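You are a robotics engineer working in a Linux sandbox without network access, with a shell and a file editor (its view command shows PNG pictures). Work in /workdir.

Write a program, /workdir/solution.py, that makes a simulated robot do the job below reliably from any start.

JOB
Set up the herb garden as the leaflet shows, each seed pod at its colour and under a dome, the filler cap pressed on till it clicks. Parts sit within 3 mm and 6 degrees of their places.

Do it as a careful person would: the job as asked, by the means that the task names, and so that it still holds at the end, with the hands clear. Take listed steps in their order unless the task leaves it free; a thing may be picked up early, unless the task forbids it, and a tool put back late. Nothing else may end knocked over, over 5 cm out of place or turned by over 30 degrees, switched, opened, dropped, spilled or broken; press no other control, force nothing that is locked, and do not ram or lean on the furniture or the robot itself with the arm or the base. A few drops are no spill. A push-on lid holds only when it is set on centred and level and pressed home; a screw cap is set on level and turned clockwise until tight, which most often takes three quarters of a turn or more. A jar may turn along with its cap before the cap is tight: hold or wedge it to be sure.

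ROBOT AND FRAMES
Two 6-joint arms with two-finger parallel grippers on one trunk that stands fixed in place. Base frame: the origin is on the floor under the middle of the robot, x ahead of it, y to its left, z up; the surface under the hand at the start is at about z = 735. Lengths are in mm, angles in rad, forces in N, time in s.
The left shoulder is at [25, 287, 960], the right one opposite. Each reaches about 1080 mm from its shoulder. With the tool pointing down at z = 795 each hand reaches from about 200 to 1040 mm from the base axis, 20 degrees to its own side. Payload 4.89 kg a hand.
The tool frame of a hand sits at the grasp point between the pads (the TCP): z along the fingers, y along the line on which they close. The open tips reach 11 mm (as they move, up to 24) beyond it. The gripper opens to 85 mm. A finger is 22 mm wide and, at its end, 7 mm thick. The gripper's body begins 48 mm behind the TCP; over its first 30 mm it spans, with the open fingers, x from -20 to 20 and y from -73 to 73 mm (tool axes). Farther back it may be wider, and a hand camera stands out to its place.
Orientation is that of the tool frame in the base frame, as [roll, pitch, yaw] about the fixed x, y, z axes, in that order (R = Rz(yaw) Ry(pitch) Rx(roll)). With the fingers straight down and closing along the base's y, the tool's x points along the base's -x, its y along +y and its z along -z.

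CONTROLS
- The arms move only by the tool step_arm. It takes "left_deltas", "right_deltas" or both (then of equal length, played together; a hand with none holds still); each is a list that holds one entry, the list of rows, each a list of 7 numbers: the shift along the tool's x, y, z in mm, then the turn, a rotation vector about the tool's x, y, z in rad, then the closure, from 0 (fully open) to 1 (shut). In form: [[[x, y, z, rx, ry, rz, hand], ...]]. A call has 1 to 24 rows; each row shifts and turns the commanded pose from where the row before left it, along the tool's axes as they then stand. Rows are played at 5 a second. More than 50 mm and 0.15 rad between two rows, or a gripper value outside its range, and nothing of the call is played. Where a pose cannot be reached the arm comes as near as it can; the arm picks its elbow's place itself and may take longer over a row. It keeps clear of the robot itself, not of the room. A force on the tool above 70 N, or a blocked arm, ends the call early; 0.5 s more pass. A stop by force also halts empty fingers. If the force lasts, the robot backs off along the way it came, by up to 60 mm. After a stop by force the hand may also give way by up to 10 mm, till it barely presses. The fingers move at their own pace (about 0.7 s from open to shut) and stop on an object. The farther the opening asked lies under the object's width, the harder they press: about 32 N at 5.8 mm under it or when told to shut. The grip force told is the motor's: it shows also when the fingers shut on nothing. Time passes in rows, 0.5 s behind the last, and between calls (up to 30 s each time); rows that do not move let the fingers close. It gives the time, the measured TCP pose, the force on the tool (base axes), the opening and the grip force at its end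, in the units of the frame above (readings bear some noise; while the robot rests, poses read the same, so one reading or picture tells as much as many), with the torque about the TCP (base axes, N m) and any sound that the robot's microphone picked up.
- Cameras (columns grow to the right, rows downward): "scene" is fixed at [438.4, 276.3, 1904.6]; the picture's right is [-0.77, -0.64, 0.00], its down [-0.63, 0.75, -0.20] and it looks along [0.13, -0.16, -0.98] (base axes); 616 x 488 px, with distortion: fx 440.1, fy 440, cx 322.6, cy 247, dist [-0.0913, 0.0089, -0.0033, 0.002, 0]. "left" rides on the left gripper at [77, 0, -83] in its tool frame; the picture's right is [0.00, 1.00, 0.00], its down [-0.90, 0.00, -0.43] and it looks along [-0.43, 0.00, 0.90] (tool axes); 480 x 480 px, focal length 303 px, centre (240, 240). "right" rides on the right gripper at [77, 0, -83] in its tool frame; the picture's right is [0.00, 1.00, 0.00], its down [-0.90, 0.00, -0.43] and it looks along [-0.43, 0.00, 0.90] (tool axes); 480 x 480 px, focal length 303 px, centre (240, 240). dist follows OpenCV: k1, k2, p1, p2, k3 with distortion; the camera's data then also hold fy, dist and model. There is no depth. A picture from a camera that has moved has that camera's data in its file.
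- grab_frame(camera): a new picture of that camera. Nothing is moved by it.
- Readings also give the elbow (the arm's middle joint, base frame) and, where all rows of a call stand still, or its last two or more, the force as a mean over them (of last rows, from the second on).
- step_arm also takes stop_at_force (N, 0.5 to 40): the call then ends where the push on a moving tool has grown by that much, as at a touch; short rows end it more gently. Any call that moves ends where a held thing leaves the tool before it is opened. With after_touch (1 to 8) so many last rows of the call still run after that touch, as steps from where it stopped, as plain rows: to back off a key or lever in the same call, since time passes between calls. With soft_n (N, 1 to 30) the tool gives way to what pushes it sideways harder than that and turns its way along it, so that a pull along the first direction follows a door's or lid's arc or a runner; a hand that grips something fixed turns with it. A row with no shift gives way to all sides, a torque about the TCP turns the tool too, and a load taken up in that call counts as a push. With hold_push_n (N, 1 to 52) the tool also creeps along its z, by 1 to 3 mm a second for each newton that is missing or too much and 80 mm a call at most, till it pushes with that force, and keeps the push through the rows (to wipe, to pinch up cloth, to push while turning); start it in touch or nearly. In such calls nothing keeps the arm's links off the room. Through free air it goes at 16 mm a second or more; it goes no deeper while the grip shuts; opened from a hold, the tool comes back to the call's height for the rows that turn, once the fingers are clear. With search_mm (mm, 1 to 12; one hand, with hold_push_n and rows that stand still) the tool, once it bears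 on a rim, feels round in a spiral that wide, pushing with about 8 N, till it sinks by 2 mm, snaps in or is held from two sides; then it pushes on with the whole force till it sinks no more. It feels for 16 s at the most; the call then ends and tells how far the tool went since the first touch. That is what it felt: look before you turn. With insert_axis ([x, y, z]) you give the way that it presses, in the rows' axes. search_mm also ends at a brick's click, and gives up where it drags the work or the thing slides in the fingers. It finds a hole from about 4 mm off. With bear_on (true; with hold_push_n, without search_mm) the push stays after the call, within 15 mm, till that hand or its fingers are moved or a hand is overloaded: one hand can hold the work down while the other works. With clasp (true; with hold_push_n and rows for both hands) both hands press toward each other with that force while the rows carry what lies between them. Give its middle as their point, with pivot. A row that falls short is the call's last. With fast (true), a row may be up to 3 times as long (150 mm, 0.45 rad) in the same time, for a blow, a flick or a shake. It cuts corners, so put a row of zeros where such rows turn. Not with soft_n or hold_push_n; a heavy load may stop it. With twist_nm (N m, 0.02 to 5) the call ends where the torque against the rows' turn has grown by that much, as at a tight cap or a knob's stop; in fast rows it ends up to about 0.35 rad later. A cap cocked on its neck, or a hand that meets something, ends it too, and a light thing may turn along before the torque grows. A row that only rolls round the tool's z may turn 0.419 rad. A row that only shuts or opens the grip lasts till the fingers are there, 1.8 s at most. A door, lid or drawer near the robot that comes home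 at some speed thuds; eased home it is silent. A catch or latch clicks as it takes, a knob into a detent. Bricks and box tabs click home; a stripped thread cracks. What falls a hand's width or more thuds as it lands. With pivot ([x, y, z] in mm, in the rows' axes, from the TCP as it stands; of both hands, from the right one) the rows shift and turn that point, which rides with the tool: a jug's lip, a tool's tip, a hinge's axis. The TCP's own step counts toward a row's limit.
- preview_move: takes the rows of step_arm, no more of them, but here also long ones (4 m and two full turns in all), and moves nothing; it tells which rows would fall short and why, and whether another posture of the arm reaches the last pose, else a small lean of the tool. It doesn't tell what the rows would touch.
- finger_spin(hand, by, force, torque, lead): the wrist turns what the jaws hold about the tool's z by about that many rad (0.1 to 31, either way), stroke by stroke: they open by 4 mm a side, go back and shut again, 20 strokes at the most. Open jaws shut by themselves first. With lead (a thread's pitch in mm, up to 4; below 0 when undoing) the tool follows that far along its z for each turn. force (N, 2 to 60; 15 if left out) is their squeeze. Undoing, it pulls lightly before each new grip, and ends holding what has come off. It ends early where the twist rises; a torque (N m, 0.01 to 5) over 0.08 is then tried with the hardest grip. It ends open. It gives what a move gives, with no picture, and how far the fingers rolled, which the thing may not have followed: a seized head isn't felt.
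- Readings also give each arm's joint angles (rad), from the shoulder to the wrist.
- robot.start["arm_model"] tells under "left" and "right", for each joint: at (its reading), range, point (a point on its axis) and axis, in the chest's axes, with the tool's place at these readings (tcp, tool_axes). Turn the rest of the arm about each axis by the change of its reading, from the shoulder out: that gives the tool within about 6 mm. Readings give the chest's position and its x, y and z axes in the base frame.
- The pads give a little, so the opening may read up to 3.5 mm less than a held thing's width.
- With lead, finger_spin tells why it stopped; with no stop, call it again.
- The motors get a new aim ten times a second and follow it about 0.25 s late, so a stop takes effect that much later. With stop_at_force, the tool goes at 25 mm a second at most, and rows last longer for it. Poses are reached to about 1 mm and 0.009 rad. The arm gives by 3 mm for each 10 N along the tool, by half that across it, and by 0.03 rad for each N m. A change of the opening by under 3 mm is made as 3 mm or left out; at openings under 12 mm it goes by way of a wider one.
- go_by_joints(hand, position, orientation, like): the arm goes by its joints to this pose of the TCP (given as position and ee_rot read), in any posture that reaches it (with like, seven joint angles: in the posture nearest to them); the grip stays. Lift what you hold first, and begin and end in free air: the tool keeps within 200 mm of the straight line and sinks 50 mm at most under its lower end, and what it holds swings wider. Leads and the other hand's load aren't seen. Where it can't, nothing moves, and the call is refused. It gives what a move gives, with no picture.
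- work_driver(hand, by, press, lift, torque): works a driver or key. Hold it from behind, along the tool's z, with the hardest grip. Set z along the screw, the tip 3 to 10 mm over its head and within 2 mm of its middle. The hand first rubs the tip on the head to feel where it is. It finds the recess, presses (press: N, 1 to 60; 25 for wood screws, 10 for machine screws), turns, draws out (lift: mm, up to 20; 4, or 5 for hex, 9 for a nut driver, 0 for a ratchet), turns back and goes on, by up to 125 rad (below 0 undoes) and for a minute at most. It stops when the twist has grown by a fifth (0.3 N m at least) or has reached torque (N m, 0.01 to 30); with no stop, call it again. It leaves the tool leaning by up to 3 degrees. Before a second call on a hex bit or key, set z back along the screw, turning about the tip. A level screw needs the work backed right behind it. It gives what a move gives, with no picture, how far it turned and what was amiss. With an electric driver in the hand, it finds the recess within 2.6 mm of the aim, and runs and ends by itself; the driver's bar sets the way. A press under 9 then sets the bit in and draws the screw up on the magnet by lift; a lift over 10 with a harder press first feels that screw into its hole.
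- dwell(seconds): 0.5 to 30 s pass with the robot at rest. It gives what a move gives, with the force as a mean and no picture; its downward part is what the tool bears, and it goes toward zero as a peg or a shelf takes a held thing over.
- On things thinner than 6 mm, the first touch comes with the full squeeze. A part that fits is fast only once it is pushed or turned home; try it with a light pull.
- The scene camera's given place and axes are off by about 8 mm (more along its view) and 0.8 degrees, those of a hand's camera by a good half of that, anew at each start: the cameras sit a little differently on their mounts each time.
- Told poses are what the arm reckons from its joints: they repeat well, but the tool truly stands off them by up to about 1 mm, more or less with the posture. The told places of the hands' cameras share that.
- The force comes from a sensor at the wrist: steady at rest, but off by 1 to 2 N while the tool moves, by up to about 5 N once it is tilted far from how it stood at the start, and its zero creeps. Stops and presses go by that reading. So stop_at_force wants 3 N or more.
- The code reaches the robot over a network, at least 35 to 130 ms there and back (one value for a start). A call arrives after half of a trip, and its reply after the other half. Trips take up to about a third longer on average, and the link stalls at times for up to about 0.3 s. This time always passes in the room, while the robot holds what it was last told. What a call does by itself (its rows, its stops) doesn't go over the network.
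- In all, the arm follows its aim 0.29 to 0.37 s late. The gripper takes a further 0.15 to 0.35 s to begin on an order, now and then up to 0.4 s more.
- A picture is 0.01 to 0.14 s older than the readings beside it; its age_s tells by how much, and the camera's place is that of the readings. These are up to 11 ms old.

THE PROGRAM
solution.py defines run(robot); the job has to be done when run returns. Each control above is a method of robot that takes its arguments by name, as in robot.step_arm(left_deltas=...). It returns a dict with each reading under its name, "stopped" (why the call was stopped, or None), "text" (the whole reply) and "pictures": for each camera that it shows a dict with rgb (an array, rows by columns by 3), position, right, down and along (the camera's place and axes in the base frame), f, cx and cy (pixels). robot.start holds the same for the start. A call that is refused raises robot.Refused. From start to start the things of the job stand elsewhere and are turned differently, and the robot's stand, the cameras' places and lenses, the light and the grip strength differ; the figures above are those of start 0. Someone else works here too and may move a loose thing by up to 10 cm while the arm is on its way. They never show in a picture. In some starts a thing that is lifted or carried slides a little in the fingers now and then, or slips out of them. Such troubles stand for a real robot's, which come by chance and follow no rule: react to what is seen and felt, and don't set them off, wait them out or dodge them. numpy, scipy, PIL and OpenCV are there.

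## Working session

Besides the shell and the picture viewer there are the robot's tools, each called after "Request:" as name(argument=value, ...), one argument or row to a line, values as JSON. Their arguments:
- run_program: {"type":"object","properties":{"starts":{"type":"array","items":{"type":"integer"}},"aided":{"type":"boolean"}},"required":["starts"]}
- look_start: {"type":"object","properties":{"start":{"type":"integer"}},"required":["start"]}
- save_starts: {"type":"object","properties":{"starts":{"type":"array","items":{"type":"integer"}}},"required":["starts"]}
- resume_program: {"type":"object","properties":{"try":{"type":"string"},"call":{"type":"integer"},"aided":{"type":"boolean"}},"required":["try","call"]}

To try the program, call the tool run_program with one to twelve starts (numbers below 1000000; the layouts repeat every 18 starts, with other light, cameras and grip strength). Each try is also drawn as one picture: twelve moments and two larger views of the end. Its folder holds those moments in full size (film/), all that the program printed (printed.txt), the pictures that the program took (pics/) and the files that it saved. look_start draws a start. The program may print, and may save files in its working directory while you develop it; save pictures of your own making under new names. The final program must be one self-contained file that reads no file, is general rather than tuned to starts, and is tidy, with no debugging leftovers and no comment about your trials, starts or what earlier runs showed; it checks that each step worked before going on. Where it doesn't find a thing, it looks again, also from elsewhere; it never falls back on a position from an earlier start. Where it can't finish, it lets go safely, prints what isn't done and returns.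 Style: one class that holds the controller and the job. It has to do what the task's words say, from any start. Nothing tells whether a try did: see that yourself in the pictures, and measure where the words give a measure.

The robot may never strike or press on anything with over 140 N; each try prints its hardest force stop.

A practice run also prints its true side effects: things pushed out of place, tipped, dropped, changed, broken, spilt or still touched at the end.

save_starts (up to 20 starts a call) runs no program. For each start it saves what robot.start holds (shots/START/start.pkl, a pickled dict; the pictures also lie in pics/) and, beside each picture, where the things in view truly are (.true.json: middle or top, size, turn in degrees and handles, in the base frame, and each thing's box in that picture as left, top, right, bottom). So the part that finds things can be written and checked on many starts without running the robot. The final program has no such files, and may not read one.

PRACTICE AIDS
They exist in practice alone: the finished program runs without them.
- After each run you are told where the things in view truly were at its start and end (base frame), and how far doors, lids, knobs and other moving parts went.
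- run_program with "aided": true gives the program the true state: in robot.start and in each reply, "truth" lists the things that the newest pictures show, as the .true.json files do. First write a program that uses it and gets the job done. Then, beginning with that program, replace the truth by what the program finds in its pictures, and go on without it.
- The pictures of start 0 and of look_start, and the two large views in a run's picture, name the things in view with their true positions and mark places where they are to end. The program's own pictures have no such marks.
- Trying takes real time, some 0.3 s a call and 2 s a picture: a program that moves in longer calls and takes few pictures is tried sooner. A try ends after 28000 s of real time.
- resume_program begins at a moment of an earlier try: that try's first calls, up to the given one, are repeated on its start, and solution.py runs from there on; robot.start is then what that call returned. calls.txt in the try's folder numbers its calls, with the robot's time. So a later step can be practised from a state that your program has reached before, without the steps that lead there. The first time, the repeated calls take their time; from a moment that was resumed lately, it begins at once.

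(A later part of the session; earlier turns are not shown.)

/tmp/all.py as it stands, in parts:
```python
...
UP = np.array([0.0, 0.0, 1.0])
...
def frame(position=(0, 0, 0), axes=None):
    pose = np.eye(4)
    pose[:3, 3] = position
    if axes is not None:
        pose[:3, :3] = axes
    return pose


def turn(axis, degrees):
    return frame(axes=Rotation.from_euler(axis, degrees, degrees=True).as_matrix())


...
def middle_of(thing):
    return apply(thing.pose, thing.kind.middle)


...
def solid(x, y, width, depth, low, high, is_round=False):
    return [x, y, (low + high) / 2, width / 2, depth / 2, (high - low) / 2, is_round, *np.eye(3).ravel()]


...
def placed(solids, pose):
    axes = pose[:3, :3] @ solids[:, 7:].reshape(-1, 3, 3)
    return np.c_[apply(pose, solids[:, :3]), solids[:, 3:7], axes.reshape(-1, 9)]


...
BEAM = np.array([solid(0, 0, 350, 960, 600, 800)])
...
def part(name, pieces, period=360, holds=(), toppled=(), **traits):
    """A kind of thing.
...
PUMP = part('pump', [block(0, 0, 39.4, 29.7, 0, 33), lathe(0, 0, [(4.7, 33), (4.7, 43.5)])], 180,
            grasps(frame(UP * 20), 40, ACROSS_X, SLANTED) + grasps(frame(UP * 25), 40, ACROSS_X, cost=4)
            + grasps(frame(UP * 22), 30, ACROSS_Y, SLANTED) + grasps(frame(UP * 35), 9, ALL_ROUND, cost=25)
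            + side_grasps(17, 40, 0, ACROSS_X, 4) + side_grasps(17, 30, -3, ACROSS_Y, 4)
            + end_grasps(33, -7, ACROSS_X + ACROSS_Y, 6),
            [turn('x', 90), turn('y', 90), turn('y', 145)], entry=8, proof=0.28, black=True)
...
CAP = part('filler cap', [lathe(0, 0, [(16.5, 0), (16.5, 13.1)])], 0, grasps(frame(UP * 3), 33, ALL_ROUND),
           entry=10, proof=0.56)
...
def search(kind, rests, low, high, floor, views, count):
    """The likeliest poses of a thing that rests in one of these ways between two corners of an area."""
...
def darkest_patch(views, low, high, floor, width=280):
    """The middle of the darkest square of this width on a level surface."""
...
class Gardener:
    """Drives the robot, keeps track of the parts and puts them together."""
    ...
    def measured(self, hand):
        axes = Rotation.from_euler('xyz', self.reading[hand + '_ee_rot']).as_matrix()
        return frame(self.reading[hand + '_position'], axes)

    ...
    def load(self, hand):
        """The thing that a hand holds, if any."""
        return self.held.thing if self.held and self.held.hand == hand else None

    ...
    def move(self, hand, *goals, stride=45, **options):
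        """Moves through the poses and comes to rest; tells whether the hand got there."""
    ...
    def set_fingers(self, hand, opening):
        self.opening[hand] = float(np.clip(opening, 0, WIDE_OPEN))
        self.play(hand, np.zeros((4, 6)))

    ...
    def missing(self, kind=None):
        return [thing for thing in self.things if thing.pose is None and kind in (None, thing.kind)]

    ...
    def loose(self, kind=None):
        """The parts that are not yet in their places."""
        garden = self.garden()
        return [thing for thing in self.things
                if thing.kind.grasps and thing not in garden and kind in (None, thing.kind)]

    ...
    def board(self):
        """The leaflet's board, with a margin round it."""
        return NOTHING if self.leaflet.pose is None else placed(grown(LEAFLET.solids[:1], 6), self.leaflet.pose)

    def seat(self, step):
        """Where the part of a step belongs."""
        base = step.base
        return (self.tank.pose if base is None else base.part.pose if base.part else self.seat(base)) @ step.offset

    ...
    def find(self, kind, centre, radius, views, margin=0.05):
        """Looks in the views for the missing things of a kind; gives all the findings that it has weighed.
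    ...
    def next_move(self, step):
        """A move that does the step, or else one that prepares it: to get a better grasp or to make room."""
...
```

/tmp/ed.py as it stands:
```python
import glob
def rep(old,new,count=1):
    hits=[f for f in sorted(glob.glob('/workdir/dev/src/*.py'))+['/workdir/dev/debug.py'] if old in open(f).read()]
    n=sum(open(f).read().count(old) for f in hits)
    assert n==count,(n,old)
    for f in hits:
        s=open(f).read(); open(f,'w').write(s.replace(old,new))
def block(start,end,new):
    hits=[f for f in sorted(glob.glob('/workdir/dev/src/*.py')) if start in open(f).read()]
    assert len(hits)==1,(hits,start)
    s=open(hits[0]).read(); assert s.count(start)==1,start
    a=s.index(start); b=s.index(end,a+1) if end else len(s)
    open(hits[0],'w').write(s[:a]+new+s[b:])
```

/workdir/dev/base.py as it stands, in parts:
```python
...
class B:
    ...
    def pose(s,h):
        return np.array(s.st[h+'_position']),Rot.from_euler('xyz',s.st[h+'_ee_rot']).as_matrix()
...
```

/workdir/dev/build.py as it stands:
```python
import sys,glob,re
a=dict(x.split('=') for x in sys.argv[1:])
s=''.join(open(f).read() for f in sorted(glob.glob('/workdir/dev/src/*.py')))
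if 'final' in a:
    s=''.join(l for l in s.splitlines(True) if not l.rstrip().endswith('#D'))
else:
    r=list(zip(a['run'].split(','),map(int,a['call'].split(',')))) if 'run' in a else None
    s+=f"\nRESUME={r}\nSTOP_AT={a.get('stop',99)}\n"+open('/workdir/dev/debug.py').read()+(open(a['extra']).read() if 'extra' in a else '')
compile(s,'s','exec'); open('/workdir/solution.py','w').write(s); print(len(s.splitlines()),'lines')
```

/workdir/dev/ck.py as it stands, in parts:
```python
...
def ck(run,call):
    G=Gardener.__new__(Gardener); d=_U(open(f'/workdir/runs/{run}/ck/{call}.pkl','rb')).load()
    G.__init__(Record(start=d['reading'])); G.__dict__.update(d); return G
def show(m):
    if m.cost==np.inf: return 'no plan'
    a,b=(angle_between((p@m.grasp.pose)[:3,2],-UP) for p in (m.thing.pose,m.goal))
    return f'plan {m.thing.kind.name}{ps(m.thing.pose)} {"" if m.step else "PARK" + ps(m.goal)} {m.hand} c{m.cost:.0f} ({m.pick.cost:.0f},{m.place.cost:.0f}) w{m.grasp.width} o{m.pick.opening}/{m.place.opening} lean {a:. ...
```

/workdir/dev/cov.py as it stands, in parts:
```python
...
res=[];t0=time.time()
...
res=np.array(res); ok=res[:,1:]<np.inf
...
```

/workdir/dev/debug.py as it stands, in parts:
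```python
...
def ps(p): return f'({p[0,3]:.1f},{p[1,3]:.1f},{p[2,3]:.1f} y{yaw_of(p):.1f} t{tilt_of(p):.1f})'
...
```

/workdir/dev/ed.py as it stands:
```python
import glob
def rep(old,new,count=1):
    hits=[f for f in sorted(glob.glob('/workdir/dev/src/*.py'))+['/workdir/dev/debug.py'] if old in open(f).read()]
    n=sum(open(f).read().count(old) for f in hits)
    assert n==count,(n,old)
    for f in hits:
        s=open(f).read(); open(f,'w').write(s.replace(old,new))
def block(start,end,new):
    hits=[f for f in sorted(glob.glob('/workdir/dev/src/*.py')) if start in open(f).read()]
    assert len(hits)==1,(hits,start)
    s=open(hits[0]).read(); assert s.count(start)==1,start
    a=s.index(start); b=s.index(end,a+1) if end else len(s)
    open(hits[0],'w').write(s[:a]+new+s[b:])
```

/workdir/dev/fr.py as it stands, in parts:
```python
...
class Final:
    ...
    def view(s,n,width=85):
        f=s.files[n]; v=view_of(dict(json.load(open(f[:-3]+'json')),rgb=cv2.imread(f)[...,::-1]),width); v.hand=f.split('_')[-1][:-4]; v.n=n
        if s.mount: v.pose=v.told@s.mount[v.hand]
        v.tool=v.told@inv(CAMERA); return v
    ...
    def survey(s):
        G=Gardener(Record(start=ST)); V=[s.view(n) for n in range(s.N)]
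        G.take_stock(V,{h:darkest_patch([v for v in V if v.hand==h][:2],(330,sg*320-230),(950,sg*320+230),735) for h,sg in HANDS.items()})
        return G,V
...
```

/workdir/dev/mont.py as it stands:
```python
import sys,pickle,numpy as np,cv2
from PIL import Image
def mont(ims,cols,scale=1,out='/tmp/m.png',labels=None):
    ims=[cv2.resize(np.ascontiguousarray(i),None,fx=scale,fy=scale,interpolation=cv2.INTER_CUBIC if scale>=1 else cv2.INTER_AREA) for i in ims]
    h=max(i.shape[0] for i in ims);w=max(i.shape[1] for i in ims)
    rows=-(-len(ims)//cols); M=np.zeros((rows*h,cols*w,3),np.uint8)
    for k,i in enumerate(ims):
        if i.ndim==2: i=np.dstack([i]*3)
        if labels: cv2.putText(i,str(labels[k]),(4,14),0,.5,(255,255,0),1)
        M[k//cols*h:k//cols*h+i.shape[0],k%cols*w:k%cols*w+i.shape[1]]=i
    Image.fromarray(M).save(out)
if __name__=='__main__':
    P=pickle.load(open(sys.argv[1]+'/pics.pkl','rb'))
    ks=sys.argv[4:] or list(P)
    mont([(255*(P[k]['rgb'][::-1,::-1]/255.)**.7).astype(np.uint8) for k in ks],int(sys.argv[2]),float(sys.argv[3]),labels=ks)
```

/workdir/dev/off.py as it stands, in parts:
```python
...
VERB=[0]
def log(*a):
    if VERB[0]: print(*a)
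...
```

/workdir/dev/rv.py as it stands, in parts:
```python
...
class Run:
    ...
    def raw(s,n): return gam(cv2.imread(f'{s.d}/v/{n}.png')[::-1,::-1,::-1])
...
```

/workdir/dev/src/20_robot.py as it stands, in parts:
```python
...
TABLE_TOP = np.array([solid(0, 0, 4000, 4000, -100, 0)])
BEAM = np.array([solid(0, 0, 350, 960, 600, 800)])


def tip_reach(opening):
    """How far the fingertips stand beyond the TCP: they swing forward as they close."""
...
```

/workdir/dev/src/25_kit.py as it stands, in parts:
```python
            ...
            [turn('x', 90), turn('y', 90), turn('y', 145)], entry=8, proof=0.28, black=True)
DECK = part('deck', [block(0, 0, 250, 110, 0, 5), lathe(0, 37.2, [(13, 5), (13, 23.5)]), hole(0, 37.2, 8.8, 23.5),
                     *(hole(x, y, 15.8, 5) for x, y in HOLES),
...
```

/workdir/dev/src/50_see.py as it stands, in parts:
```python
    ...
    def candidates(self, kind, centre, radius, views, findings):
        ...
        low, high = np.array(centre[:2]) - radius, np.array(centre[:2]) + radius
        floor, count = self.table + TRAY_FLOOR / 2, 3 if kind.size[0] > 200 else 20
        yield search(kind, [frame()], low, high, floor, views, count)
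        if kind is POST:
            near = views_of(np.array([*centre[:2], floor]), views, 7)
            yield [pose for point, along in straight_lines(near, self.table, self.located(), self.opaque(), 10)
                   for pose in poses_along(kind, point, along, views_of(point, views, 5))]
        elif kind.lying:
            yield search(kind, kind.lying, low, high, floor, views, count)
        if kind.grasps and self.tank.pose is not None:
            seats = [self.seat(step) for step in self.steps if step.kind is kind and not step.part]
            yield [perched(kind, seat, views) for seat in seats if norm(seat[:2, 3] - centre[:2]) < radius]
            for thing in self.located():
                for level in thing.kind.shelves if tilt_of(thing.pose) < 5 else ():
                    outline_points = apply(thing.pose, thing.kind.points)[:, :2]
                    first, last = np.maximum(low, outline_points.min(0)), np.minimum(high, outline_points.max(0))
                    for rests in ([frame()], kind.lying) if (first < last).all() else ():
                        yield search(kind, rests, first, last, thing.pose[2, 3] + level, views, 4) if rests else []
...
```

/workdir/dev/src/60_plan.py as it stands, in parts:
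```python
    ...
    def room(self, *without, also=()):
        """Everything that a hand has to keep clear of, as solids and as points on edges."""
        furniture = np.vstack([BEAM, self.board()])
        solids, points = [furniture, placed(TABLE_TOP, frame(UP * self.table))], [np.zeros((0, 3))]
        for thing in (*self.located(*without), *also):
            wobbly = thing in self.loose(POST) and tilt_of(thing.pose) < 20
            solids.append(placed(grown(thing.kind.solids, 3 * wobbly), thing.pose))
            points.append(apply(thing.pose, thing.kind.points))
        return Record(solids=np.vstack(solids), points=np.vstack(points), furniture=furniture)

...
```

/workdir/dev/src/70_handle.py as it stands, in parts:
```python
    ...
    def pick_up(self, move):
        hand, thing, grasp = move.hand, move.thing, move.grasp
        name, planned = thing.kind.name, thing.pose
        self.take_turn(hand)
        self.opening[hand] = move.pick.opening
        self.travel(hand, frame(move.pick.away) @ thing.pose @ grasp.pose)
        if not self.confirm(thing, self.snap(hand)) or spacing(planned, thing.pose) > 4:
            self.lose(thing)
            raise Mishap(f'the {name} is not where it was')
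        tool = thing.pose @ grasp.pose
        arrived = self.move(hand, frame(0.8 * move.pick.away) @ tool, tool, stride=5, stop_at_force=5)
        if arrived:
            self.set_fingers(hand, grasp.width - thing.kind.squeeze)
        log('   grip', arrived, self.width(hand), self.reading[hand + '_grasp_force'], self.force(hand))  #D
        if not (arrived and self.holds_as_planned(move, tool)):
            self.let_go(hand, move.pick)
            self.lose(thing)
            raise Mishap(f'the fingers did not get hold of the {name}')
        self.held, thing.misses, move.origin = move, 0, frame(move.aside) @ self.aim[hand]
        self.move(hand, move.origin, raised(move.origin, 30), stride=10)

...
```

View /tmp/m.png

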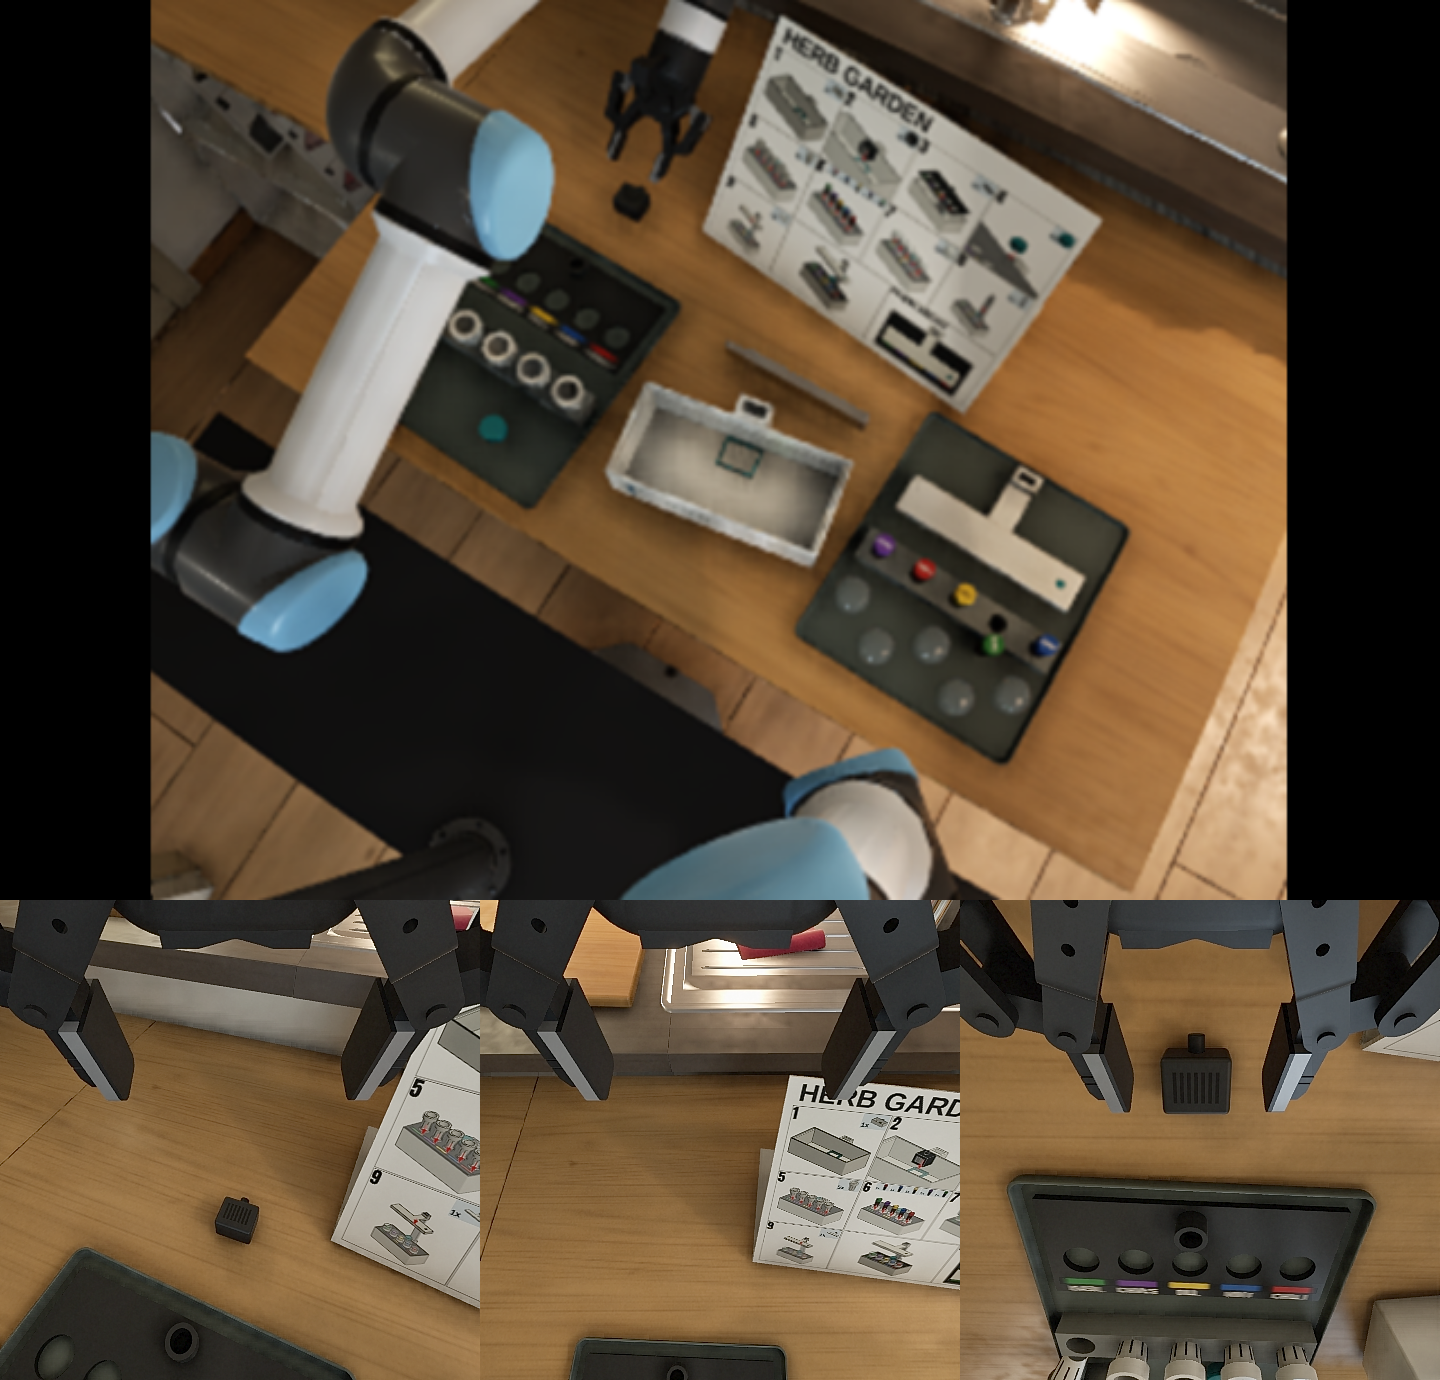

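```bash
cd /workdir/dev; cat > e.py <<'E'
from ed import *
rep('''BEAM = np.array([solid(0, 0, 350, 960, 600, 800)])
''','''BEAM = np.array([solid(0, 0, 350, 960, 600, 800)])
# The table ends soon behind the leaflet, and higher furniture may stand there.
BEHIND_LEAFLET = np.array([solid(650, 0, 1000, 4000, 0, 230)])
''')
rep('''        furniture = np.vstack([BEAM, self.board()])
''','''        behind = [] if self.leaflet.pose is None else [frame((middle_of(self.leaflet)[0], 0, self.table))]
        furniture = np.vstack([BEAM, self.board(), *(placed(BEHIND_LEAFLET, pose) for pose in behind)])
''')
rep('''            self.set_fingers(hand, grasp.width - thing.kind.squeeze)
''','''            self.set_fingers(hand, grasp.width - thing.kind.squeeze)
        else:
            self.out_of_reach[hand].append(tool)
''')
rep('''            yield search(kind, kind.lying, low, high, floor, views, count)
''','''            poses = search(kind, kind.lying, low, high, floor, views, count)
            yield poses + [pose @ PUMP_END_FOR_END for pose in poses if kind is PUMP]
''')
rep('''DECK = part('deck',''','''# But for its small nozzle, the pump looks the same the other way round.
PUMP_END_FOR_END = frame(UP * 33) @ turn('x', 180)
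DECK = part('deck',''')
E
python e.py; cat rv.py | head -30; cat ck.py | head -20; grep -n -B3 "y-5.1 t90.3) 0.45" ../runs/048_start93/log.txt; grep -h "found leaflet" ../runs/*/log.txt | awk -F'[(,]' '{print int($2/20)*20}' | sort -n | uniq -c
```

```text
from off import *
KN={**TRAYS,**{k.name:k for k in(TANK,LEAFLET,PUMP,DECK,CAP,POT,POD,DOME,POST,HOOD)}}
class Run:
    def __init__(s,name):
        s.d=sorted(glob.glob(f'/workdir/runs/{name}*'))[0]; s.meta,s.fits=pickle.load(open(s.d+'/meta.pkl','rb'))
    def view(s,n):
        m=s.meta[n]; v=view_of(dict(m,rgb=cv2.imread(f'{s.d}/v/{n}.png')[...,::-1]),85); v.hand=m['hand']; v.fingers=m['fingers']; v.pose=v.told@m['mount']; v.n=n; v.tool=v.told@inv(CAMERA); return v
    def raw(s,n): return gam(cv2.imread(f'{s.d}/v/{n}.png')[::-1,::-1,::-1])
    def crop(s,i,size=380,pad=40):
        f=s.fits[i]; return crop(KN[f['kind']],f['pose'],s.view(f['view']),size,f['others'],pad)
if __name__=='__main__':
    R=Run(sys.argv[1]); a=sys.argv[3:]
    mont([cv2.resize(R.raw(int(x[1:])),(400,400),interpolation=cv2.INTER_AREA) if x[0]=='v' else R.crop(int(x),400) for x in a],int(sys.argv[2]),labels=a)
def recal(R,ns):
    V=[R.view(n) for n in ns]; M={h:calibrate([v for v in V if v.hand==h])[0] for h in HANDS}
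    for m in R.meta: m['mount']=M[m['hand']]
from rv import *
import off
class _U(pickle.Unpickler):
    def persistent_load(s, n): return Record if n == 'Record' else KN[n]
def cks(run): return sorted(int(f.split('/')[-1][:-4]) for f in glob.glob(f'/workdir/runs/{run}/ck/*.pkl'))
def ck(run,call):
    G=Gardener.__new__(Gardener); d=_U(open(f'/workdir/runs/{run}/ck/{call}.pkl','rb')).load()
    G.__init__(Record(start=d['reading'])); G.__dict__.update(d); return G
def show(m):
    if m.cost==np.inf: return 'no plan'
    a,b=(angle_between((p@m.grasp.pose)[:3,2],-UP) for p in (m.thing.pose,m.goal))
    return f'plan {m.thing.kind.name}{ps(m.thing.pose)} {"" if m.step else "PARK" + ps(m.goal)} {m.hand} c{m.cost:.0f} ({m.pick.cost:.0f},{m.place.cost:.0f}) w{m.grasp.width} o{m.pick.opening}/{m.place.opening} lean {a:.0f}/{b:.0f}'
191-   review net pot 0.81 0.83 [-0.4  0.2]
192-   review net pot 0.8 0.82 [-0.4  0.2]
193-   review net pot 0.74 0.75 [-0.1  0.3]
194:   found pump (294.4,389.6,756.4 y-5.1 t90.3) 0.45
      1 600
      1 620
      7 660
      1 820
      3 900
      3 920
      1 1020
```

```bash
cd /workdir/dev; sed -n 183,190p ../runs/048_start93/log.txt | cut -c1-100; cat > a.py <<'E'
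from ck import *
import re
R=Run('048_start93'); L=open(R.d+'/log.txt').read().split('\n'); VERB[0]=1
call=int([l for l in L[:194] if l.startswith('==')][-1].split('call ')[1].split()[0])
G=ck('048_start93',call); n=[i for i,m in enumerate(R.meta) if m['call']>call][:5]; W=[R.view(i) for i in n]
p=G.missing(PUMP)[0]; G.find(PUMP,p.last_seen,130,W,.17); print(show(G.next_move(G.steps[0])))
G=ck('048_start93',329); print(show(G.next_move(G.steps[0])))
E
cat > vx.py <<'E'
from fr import *
import off,copy
B=off.BEHIND_LEAFLET
for name in sys.argv[1:]:
    R=Final(name); V=[R.view(n) for n in (0,1)]
    if darkest_patch(V,(330,90),(950,550),735)[0]>560: continue
    G,V=R.survey(); P=[t.pose for t in G.things]; res=[]
    for b in (B,placed(B,frame((3000,0,0)))):
        off.BEHIND_LEAFLET=b; out=[]
        for t,p in zip(G.things,P): t.pose=p
        for s in G.steps: s.part=None
        for s in G.steps:
            for _ in range(4):
                m=G.next_move(s); out.append(f'{m.cost:.0f}'+('' if m.cost==np.inf or m.step else 'P'))
                if m.cost==np.inf: break
                m.thing.pose=m.goal
                if m.step: s.part=m.thing; m.thing.pose=G.seat(s); break
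            if not s.part: s.part=G.loose(s.kind)[0]; s.part.pose=G.seat(s)
        res.append(' '.join(out))
    print(name,G.leaflet.pose is not None and round(G.leaflet.pose[0,3]),res[0],'SAME' if res[0]==res[1] else '\n   was '+res[1],flush=True)
E
(timeout 570 sh -c "python a.py; python vx.py $(ls ../runs | grep ^047 | tr '\n' ' ')" & timeout 570 python vx.py $(ls ../runs | grep ^046); wait)
```

```text
   held#31 pump v93 0.27/105 d=[0. 0. 0.] r=[0. 0. 0.]
   LOST pump (315.2,331.6,802.7 y-108.4 t33.2)
   DROP made 2
== step 0 pump call 270 t=683 real=765 cpu=194
   review tray 0.7 0.71 [0.  0.3]
   review deck 0.7 0.7 [-0.1  0.2]
   review filler cap 0.8 0.81 [-0.4  0.3]
   review net pot 0.81 0.83 [-0.4  0.2]
   found pump (291.4,356.8,756.4 y-5.3 t89.7) 0.48
plan pump(291.4,356.8,756.4 y-5.3 t89.7) PARK(690.0,278.2,749.9 y-0.0 t90.0) left c65 (16,2) w33 o42/49 lean 25/12
plan pump(667.6,299.5,748.8 y90.3 t89.9) PARK(690.0,278.2,749.9 y180.0 t90.0) left c46 (0,1) w40 o56/56 lean 1/0
046_start79 670 6 4 6 3 3 3 3 6 7 6 6 6 6 7 2 4 7 3 24 5 SAME
046_start80 659 12 4 7 3 5 3 7 3 7 6 6 6 6 6 2 3 3 1 2 4 SAME
047_start93 674 61P 9 4 4 3 4 3 3 38 7 6 6 6 6 7 7 2 3 4 25 4 SAME
046_start82 620 34P 3 4 28 5 4 5 3 5 7 6 6 6 6 6 11 7 8 10 11 4 SAME
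047_start97 670 6 4 6 3 3 3 3 6 7 6 6 6 6 7 2 4 3 7 24 5 SAME
046_start83 677 8 4 8 3 5 3 3 4 7 6 6 6 6 6 7 3 2 2 33 5 SAME
047_start98 660 12 4 7 3 3 3 6 7 7 6 6 6 6 6 2 3 1 3 2 4 SAME
046_start86 680 24P 3 4 10 3 3 3 3 3 7 6 6 6 6 6 2 5 3 4 2 4 SAME
046_start87 674 5 41P 4 7 3 4 4 3 3 7 6 6 6 6 6 5 5 4 8 25 4 SAME
046_start88 668 40P 29 5 9 4 3 3 4 3 7 6 6 6 6 6 4 3 3 2 2 5 SAME
```

```bash
cd /workdir/dev; rm -rf /tmp/src_v10; cp -r src /tmp/src_v10; cat > sl.py <<'E'

# dev scenario: let go of parts part-way through a carry, then let the program recover
_LEFT = dict(KINDS_); _rng = []; _sd = Gardener.set_down; _play = Gardener.play; _arm = [0]
def set_down(self, move):
    if not _rng: _rng.append(np.random.default_rng(int(abs(self.robot.start['left_position'][0]) * 10)))
    k = move.thing.kind
    if move.step and _LEFT.get(k) and (k.large or k is CAP or _rng[0].random() < 0.6): _LEFT[k] -= 1; _arm[0] = 1
    return _sd(self, move)
def play(self, hand, rows, **o):
    if _arm[0] and self.load(hand) and len(rows) > 6:
        _arm[0] = 0; n = _rng[0].integers(1, len(rows) - 2); _play(self, hand, rows[:n])
        self.opening[hand] += 16; _play(self, hand, np.zeros((3, 6))); log('   DROP', self.load(hand).kind.name, n, len(rows), ps(self.measured(hand) @ self.load(hand).in_hand)); return False
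    return _play(self, hand, rows, **o)
Gardener.set_down = set_down; Gardener.play = play
E
sed 's/KINDS_/{DECK:2,CAP:2}/' sl.py > /tmp/sl1.py; python build.py stop=3 extra=/tmp/sl1.py
```

```text
1899 lines
```

Request:
run_program(
  starts=[80,85,89,92],
)

```text
start 80: the program ran to its end; ended at 2161 s after 951 calls; force stops 0; side effects: none; picture: runs/049_start80/film.png
truly, at the start (base frame, mm): herb garden tank middle [371.0, 142.0, 773.0], turned -102.0 degrees; water pump middle [318.0, 467.0, 761.0], turned 149.0 degrees; planting deck middle [542.0, 445.0, 751.0], turned -90.0 degrees; net pot middle [425.0, 551.0, 765.0], turned -90.0 degrees; basil seed pod middle [432.0, -221.0, 769.0], turned -87.0 degrees; sprouting dome middle [362.0, -66.0, 757.0], turned -87.0 degrees; net pot middle [425.0, 498.0, 765.0], turned -90.0 degrees; chives seed pod middle [423.0, -63.0, 769.0], turned -87.0 degrees; sprouting dome middle [328.0, -121.0, 757.0], turned -87.0 degrees; net pot middle [425.0, 445.0, 765.0], turned -90.0 degrees; dill seed pod middle [429.0, -168.0, 769.0], turned -87.0 degrees; sprouting dome middle [367.0, -172.0, 757.0], turned -87.0 degrees; net pot middle [332.0, 325.0, 765.0], turned 18.0 degrees; mint seed pod middle [434.0, -274.0, 769.0], turned -87.0 degrees; sprouting dome middle [334.0, -226.0, 757.0], turned -87.0 degrees; net pot middle [425.0, 339.0, 765.0], turned -90.0 degrees
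truly, at the end (base frame, mm): herb garden tank middle [371.0, 142.0, 773.0], turned -102.0 degrees; planting deck middle [359.0, 144.0, 817.0], turned -102.0 degrees; net pot middle [425.0, 551.0, 765.0], turned -90.0 degrees; basil seed pod middle [432.0, -221.0, 769.0], turned -87.0 degrees; sprouting dome middle [362.0, -66.0, 757.0], turned -87.0 degrees; net pot middle [425.0, 498.0, 765.0], turned -90.0 degrees; chives seed pod middle [423.0, -63.0, 769.0], turned -87.0 degrees; sprouting dome middle [328.0, -121.0, 757.0], turned -87.0 degrees; net pot middle [425.0, 445.0, 765.0], turned -90.0 degrees; dill seed pod middle [429.0, -168.0, 769.0], turned -87.0 degrees; sprouting dome middle [367.0, -172.0, 757.0], turned -87.0 degrees; net pot middle [332.0, 325.0, 765.0], turned 18.0 degrees; mint seed pod middle [434.0, -274.0, 769.0], turned -87.0 degrees; sprouting dome middle [334.0, -226.0, 757.0], turned -87.0 degrees; net pot middle [425.0, 339.0, 765.0], turned -90.0 degrees; chilli seed pod middle [460.0, -130.0, 769.0], turned 7.0 degrees
Stopped: the filler cap is nowhere to be seen. Not done: filler cap, net pot, net pot, net pot, net pot, net pot, seed pod, seed pod, seed pod, seed pod, seed pod, dome, dome, dome, dome, dome, lamp post, lamp hood

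start 85: the program crashed; ended at 2004 s after 558 calls; force stops 0; side effects: none; picture: runs/049_start85/film.png
truly, at the start (base frame, mm): herb garden tank middle [589.0, 36.0, 773.0], turned -92.0 degrees; water pump middle [527.0, 377.0, 761.0], turned -36.0 degrees; planting deck middle [718.0, 335.0, 751.0], turned -91.0 degrees; net pot middle [604.0, 443.0, 765.0], turned -91.0 degrees; basil seed pod middle [570.0, -324.0, 769.0], turned -87.0 degrees; sprouting dome middle [500.0, -168.0, 757.0], turned -87.0 degrees; net pot middle [602.0, 390.0, 765.0], turned -91.0 degrees; chives seed pod middle [562.0, -166.0, 769.0], turned -87.0 degrees; sprouting dome middle [467.0, -223.0, 757.0], turned -87.0 degrees; net pot middle [601.0, 337.0, 765.0], turned -91.0 degrees; dill seed pod middle [567.0, -271.0, 769.0], turned -87.0 degrees; sprouting dome middle [505.0, -274.0, 757.0], turned -87.0 degrees; net pot middle [600.0, 285.0, 765.0], turned -91.0 degrees; mint seed pod middle [572.0, -377.0, 769.0], turned -87.0 degrees; sprouting dome middle [472.0, -328.0, 757.0], turned -87.0 degrees; net pot middle [599.0, 232.0, 765.0], turned -91.0 degrees
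truly, at the end (base frame, mm): herb garden tank middle [589.0, 36.0, 773.0], turned -92.0 degrees; water pump middle [609.0, 36.0, 766.0], turned 88.0 degrees; planting deck middle [679.0, 149.0, 793.0], turned -70.0 degrees; net pot middle [604.0, 443.0, 765.0], turned -91.0 degrees; basil seed pod middle [570.0, -324.0, 769.0], turned -87.0 degrees; sprouting dome middle [500.0, -168.0, 757.0], turned -87.0 degrees; net pot middle [602.0, 390.0, 765.0], turned -91.0 degrees; chives seed pod middle [562.0, -166.0, 769.0], turned -87.0 degrees; sprouting dome middle [467.0, -223.0, 757.0], turned -87.0 degrees; net pot middle [601.0, 337.0, 765.0], turned -91.0 degrees; dill seed pod middle [567.0, -271.0, 769.0], turned -87.0 degrees; sprouting dome middle [505.0, -274.0, 757.0], turned -87.0 degrees; net pot middle [600.0, 285.0, 765.0], turned -91.0 degrees; mint seed pod middle [572.0, -377.0, 769.0], turned -87.0 degrees; sprouting dome middle [472.0, -328.0, 757.0], turned -87.0 degrees; net pot middle [599.0, 232.0, 765.0], turned -91.0 degrees

start 89: the program crashed; ended at 2117 s after 613 calls; force stops 0; side effects: none; picture: runs/049_start89/film.png
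truly, at the start (base frame, mm): herb garden tank middle [715.0, 25.0, 773.0], turned -88.0 degrees; water pump middle [545.0, 406.0, 761.0], turned 77.0 degrees; planting deck middle [774.0, 366.0, 751.0], turned -90.0 degrees; net pot middle [656.0, 471.0, 765.0], turned -90.0 degrees; basil seed pod middle [633.0, -324.0, 769.0], turned 102.0 degrees; sprouting dome middle [607.0, -166.0, 757.0], turned -90.0 degrees; net pot middle [656.0, 418.0, 765.0], turned -90.0 degrees; chives seed pod middle [669.0, -166.0, 769.0], turned -90.0 degrees; sprouting dome middle [571.0, -219.0, 757.0], turned -90.0 degrees; net pot middle [657.0, 366.0, 765.0], turned -90.0 degrees; dill seed pod middle [669.0, -272.0, 769.0], turned -90.0 degrees; sprouting dome middle [607.0, -272.0, 757.0], turned -90.0 degrees; net pot middle [657.0, 313.0, 765.0], turned -90.0 degrees; mint seed pod middle [758.0, -424.0, 765.0], turned 81.0 degrees; sprouting dome middle [571.0, -325.0, 757.0], turned -90.0 degrees; net pot middle [562.0, 254.0, 765.0], turned -74.0 degrees
truly, at the end (base frame, mm): herb garden tank middle [715.0, 25.0, 773.0], turned -88.0 degrees; water pump middle [735.0, 26.0, 766.0], turned 92.0 degrees; planting deck middle [755.0, 275.0, 787.0], turned -89.0 degrees; net pot middle [656.0, 471.0, 765.0], turned -90.0 degrees; basil seed pod middle [633.0, -324.0, 769.0], turned 102.0 degrees; sprouting dome middle [607.0, -166.0, 757.0], turned -90.0 degrees; net pot middle [656.0, 418.0, 765.0], turned -90.0 degrees; chives seed pod middle [669.0, -166.0, 769.0], turned -90.0 degrees; sprouting dome middle [571.0, -219.0, 757.0], turned -90.0 degrees; net pot middle [657.0, 366.0, 765.0], turned -90.0 degrees; dill seed pod middle [669.0, -272.0, 769.0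], turned -90.0 degrees; sprouting dome middle [607.0, -272.0, 757.0], turned -90.0 degrees; net pot middle [657.0, 313.0, 765.0], turned -90.0 degrees; mint seed pod middle [758.0, -424.0, 765.0], turned 81.0 degrees; sprouting dome middle [571.0, -325.0, 757.0], turned -90.0 degrees; net pot middle [562.0, 254.0, 765.0], turned -74.0 degrees

start 92: the program crashed; ended at 2071 s after 578 calls; force stops 0; side effects: none; picture: runs/049_start92/film.png
truly, at the start (base frame, mm): herb garden tank middle [781.0, 80.0, 773.0], turned -89.0 degrees; water pump middle [644.0, 387.0, 761.0], turned -16.0 degrees; planting deck middle [833.0, 377.0, 751.0], turned -91.0 degrees; net pot middle [718.0, 485.0, 765.0], turned -91.0 degrees; basil seed pod middle [709.0, -288.0, 769.0], turned -93.0 degrees; sprouting dome middle [654.0, -127.0, 757.0], turned -93.0 degrees; net pot middle [717.0, 432.0, 765.0], turned -91.0 degrees; chives seed pod middle [716.0, -130.0, 769.0], turned -93.0 degrees; sprouting dome middle [616.0, -178.0, 757.0], turned -93.0 degrees; net pot middle [716.0, 379.0, 765.0], turned -91.0 degrees; dill seed pod middle [712.0, -235.0, 769.0], turned -93.0 degrees; sprouting dome middle [650.0, -232.0, 757.0], turned -93.0 degrees; net pot middle [715.0, 327.0, 765.0], turned -91.0 degrees; mint seed pod middle [707.0, -341.0, 769.0], turned -93.0 degrees; sprouting dome middle [611.0, -283.0, 757.0], turned -93.0 degrees; net pot middle [713.0, 274.0, 765.0], turned -91.0 degrees
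truly, at the end (base frame, mm): herb garden tank middle [781.0, 80.0, 773.0], turned -89.0 degrees; water pump middle [801.0, 80.0, 766.0], turned -89.0 degrees; planting deck middle [821.0, 318.0, 789.0], turned -90.0 degrees; net pot middle [718.0, 485.0, 765.0], turned -91.0 degrees; basil seed pod middle [709.0, -288.0, 769.0], turned -93.0 degrees; sprouting dome middle [654.0, -127.0, 757.0], turned -93.0 degrees; net pot middle [717.0, 432.0, 765.0], turned -91.0 degrees; chives seed pod middle [716.0, -130.0, 769.0], turned -93.0 degrees; sprouting dome middle [616.0, -178.0, 757.0], turned -93.0 degrees; net pot middle [716.0, 379.0, 765.0], turned -91.0 degrees; dill seed pod middle [712.0, -235.0, 769.0], turned -93.0 degrees; sprouting dome middle [650.0, -232.0, 757.0], turned -93.0 degrees; net pot middle [715.0, 327.0, 765.0], turned -91.0 degrees; mint seed pod middle [707.0, -341.0, 769.0], turned -93.0 degrees; sprouting dome middle [611.0, -283.0, 757.0], turned -93.0 degrees; net pot middle [713.0, 274.0, 765.0], turned -91.0 degrees
```

```bash
cp /tmp/solution_v9_final.py /workdir/solution.py; cd /workdir/runs; for s in 80 85 89 92; do echo "--- $s"; sed -n '/DROP/,$p' 049_start$s/log.txt | grep -E "DROP|MISHAP|CRASH|  found |plan |no plan|stop:|Timeout|^END" | cut -c1-130 | uniq -c | head -14; done; cd ../dev; cat > a.py <<'E'
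from ck import *
ims=[]
for s in (80,85,89,92):
    R=Run(f'049_start{s}'); L=open(R.d+'/log.txt').read().split('\n')
    i=[k for k,l in enumerate(L) if 'DROP' in l][-1]; call=int([l for l in L[i:] if l.startswith('==')][0].split('call ')[1].split()[0])
    n=[i for i,m in enumerate(R.meta) if m['call']>call][:5]; print(s,call,n)
    ims.append(np.hstack([cv2.resize(R.raw(k),(340,340),interpolation=cv2.INTER_AREA)[...,::-1] for k in (n[0],n[1],n[3],n[4])]))
cv2.imwrite('/tmp/m.png',np.vstack(ims))
E
python a.py
```

```text
--- 80
      1    DROP deck 1 17 (542.0,445.4,799.9 y-89.9 t0.1)
      1    MISHAP the deck slipped out of the fingers
      1    found deck (548.7,445.0,739.6 y-89.8 t0.0) 0.62
      1    plan deck(548.7,445.0,739.6 y-89.8 t0.0)  left c4 (2,2) w26 o42/42 lean 0/0
      1    DROP deck 1 17 (549.2,445.0,800.7 y-89.8 t0.6)
      1    MISHAP the deck slipped out of the fingers
      1    found deck (555.6,444.4,739.6 y-89.8 t0.0) 0.63
      1    plan deck(555.6,444.4,739.6 y-89.8 t0.0)  left c4 (3,2) w26 o42/42 lean 0/0
      2    plan filler cap(338.7,392.9,739.6 y-1.7 t0.0)  left c7 (5,1) w33 o49/49 lean 12/12
      1    DROP filler cap 6 15 (357.9,307.3,849.1 y-23.0 t1.2)
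      1    MISHAP the filler cap slipped out of the fingers
      1    found filler cap (357.7,195.8,799.1 y0.1 t0.0) 0.52
      1    no plan
      1    MISHAP there is no way to bring the filler cap to its place
--- 85
      1    DROP deck 8 16 (640.5,170.6,830.0 y-90.9 t0.1)
      1    MISHAP the deck slipped out of the fingers
      1    found deck (876.4,69.5,735.0 y-92.5 t0.0) 0.37
      1    no plan
      1    MISHAP there is no way to bring the deck to its place
      1    found deck (869.3,-80.0,735.0 y-92.4 t0.0) 0.33
      1    no plan
      1    MISHAP there is no way to bring the deck to its place
      1    found deck (881.3,-130.7,735.0 y-92.3 t0.0) 0.4
      1    no plan
      1    MISHAP there is no way to bring the deck to its place
      1    found deck (876.0,52.4,735.0 y-92.4 t0.0) 0.38
      1    no plan
      1    MISHAP there is no way to bring the deck to its place
--- 89
      1    DROP deck 5 16 (753.6,274.1,830.3 y-89.2 t0.0)
      1    MISHAP the deck slipped out of the fingers
      1    found deck (757.2,270.7,761.9 y-86.7 t0.0) 0.34
      1    plan deck(757.2,270.7,761.9 y-86.7 t0.0)  left c4 (2,2) w26 o42/42 lean 0/0
      1    MISHAP the deck is not where it was
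      1    found deck (975.0,-24.4,740.5 y-92.6 t0.0) 0.4
      1    no plan
      1    MISHAP there is no way to bring the deck to its place
      1    found deck (757.1,272.0,764.1 y-86.9 t0.0) 0.36
      1    plan deck(757.1,272.0,764.1 y-86.9 t0.0)  left c4 (2,2) w26 o42/42 lean 0/0
      1    MISHAP the deck is not where it was
      1    found deck (973.5,125.5,735.0 y-88.4 t0.0) 0.38
      1    no plan
      1    MISHAP there is no way to bring the deck to its place
--- 92
      1    DROP deck 4 15 (819.2,318.0,830.0 y-90.4 t0.3)
      1    MISHAP the deck slipped out of the fingers
      1    found deck (1018.8,213.6,735.0 y-87.7 t0.0) 0.39
      1    no plan
      1    MISHAP there is no way to bring the deck to its place
      1    found deck (1018.6,215.9,735.0 y-87.2 t0.0) 0.39
      1    no plan
      1    MISHAP there is no way to bring the deck to its place
      1    found deck (1021.0,150.5,735.0 y-87.8 t0.0) 0.39
      1    no plan
      1    MISHAP there is no way to bring the deck to its place
      2    MISHAP the deck is nowhere to be seen
      1    found deck (1019.5,184.5,735.0 y-87.8 t0.0) 0.43
      1    no plan
80 137 [49, 50, 51, 52, 53]
85 76 [29, 30, 31, 32, 33]
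89 154 [58, 59, 60, 61, 62]
92 73 [28, 29, 30, 31, 32]
```

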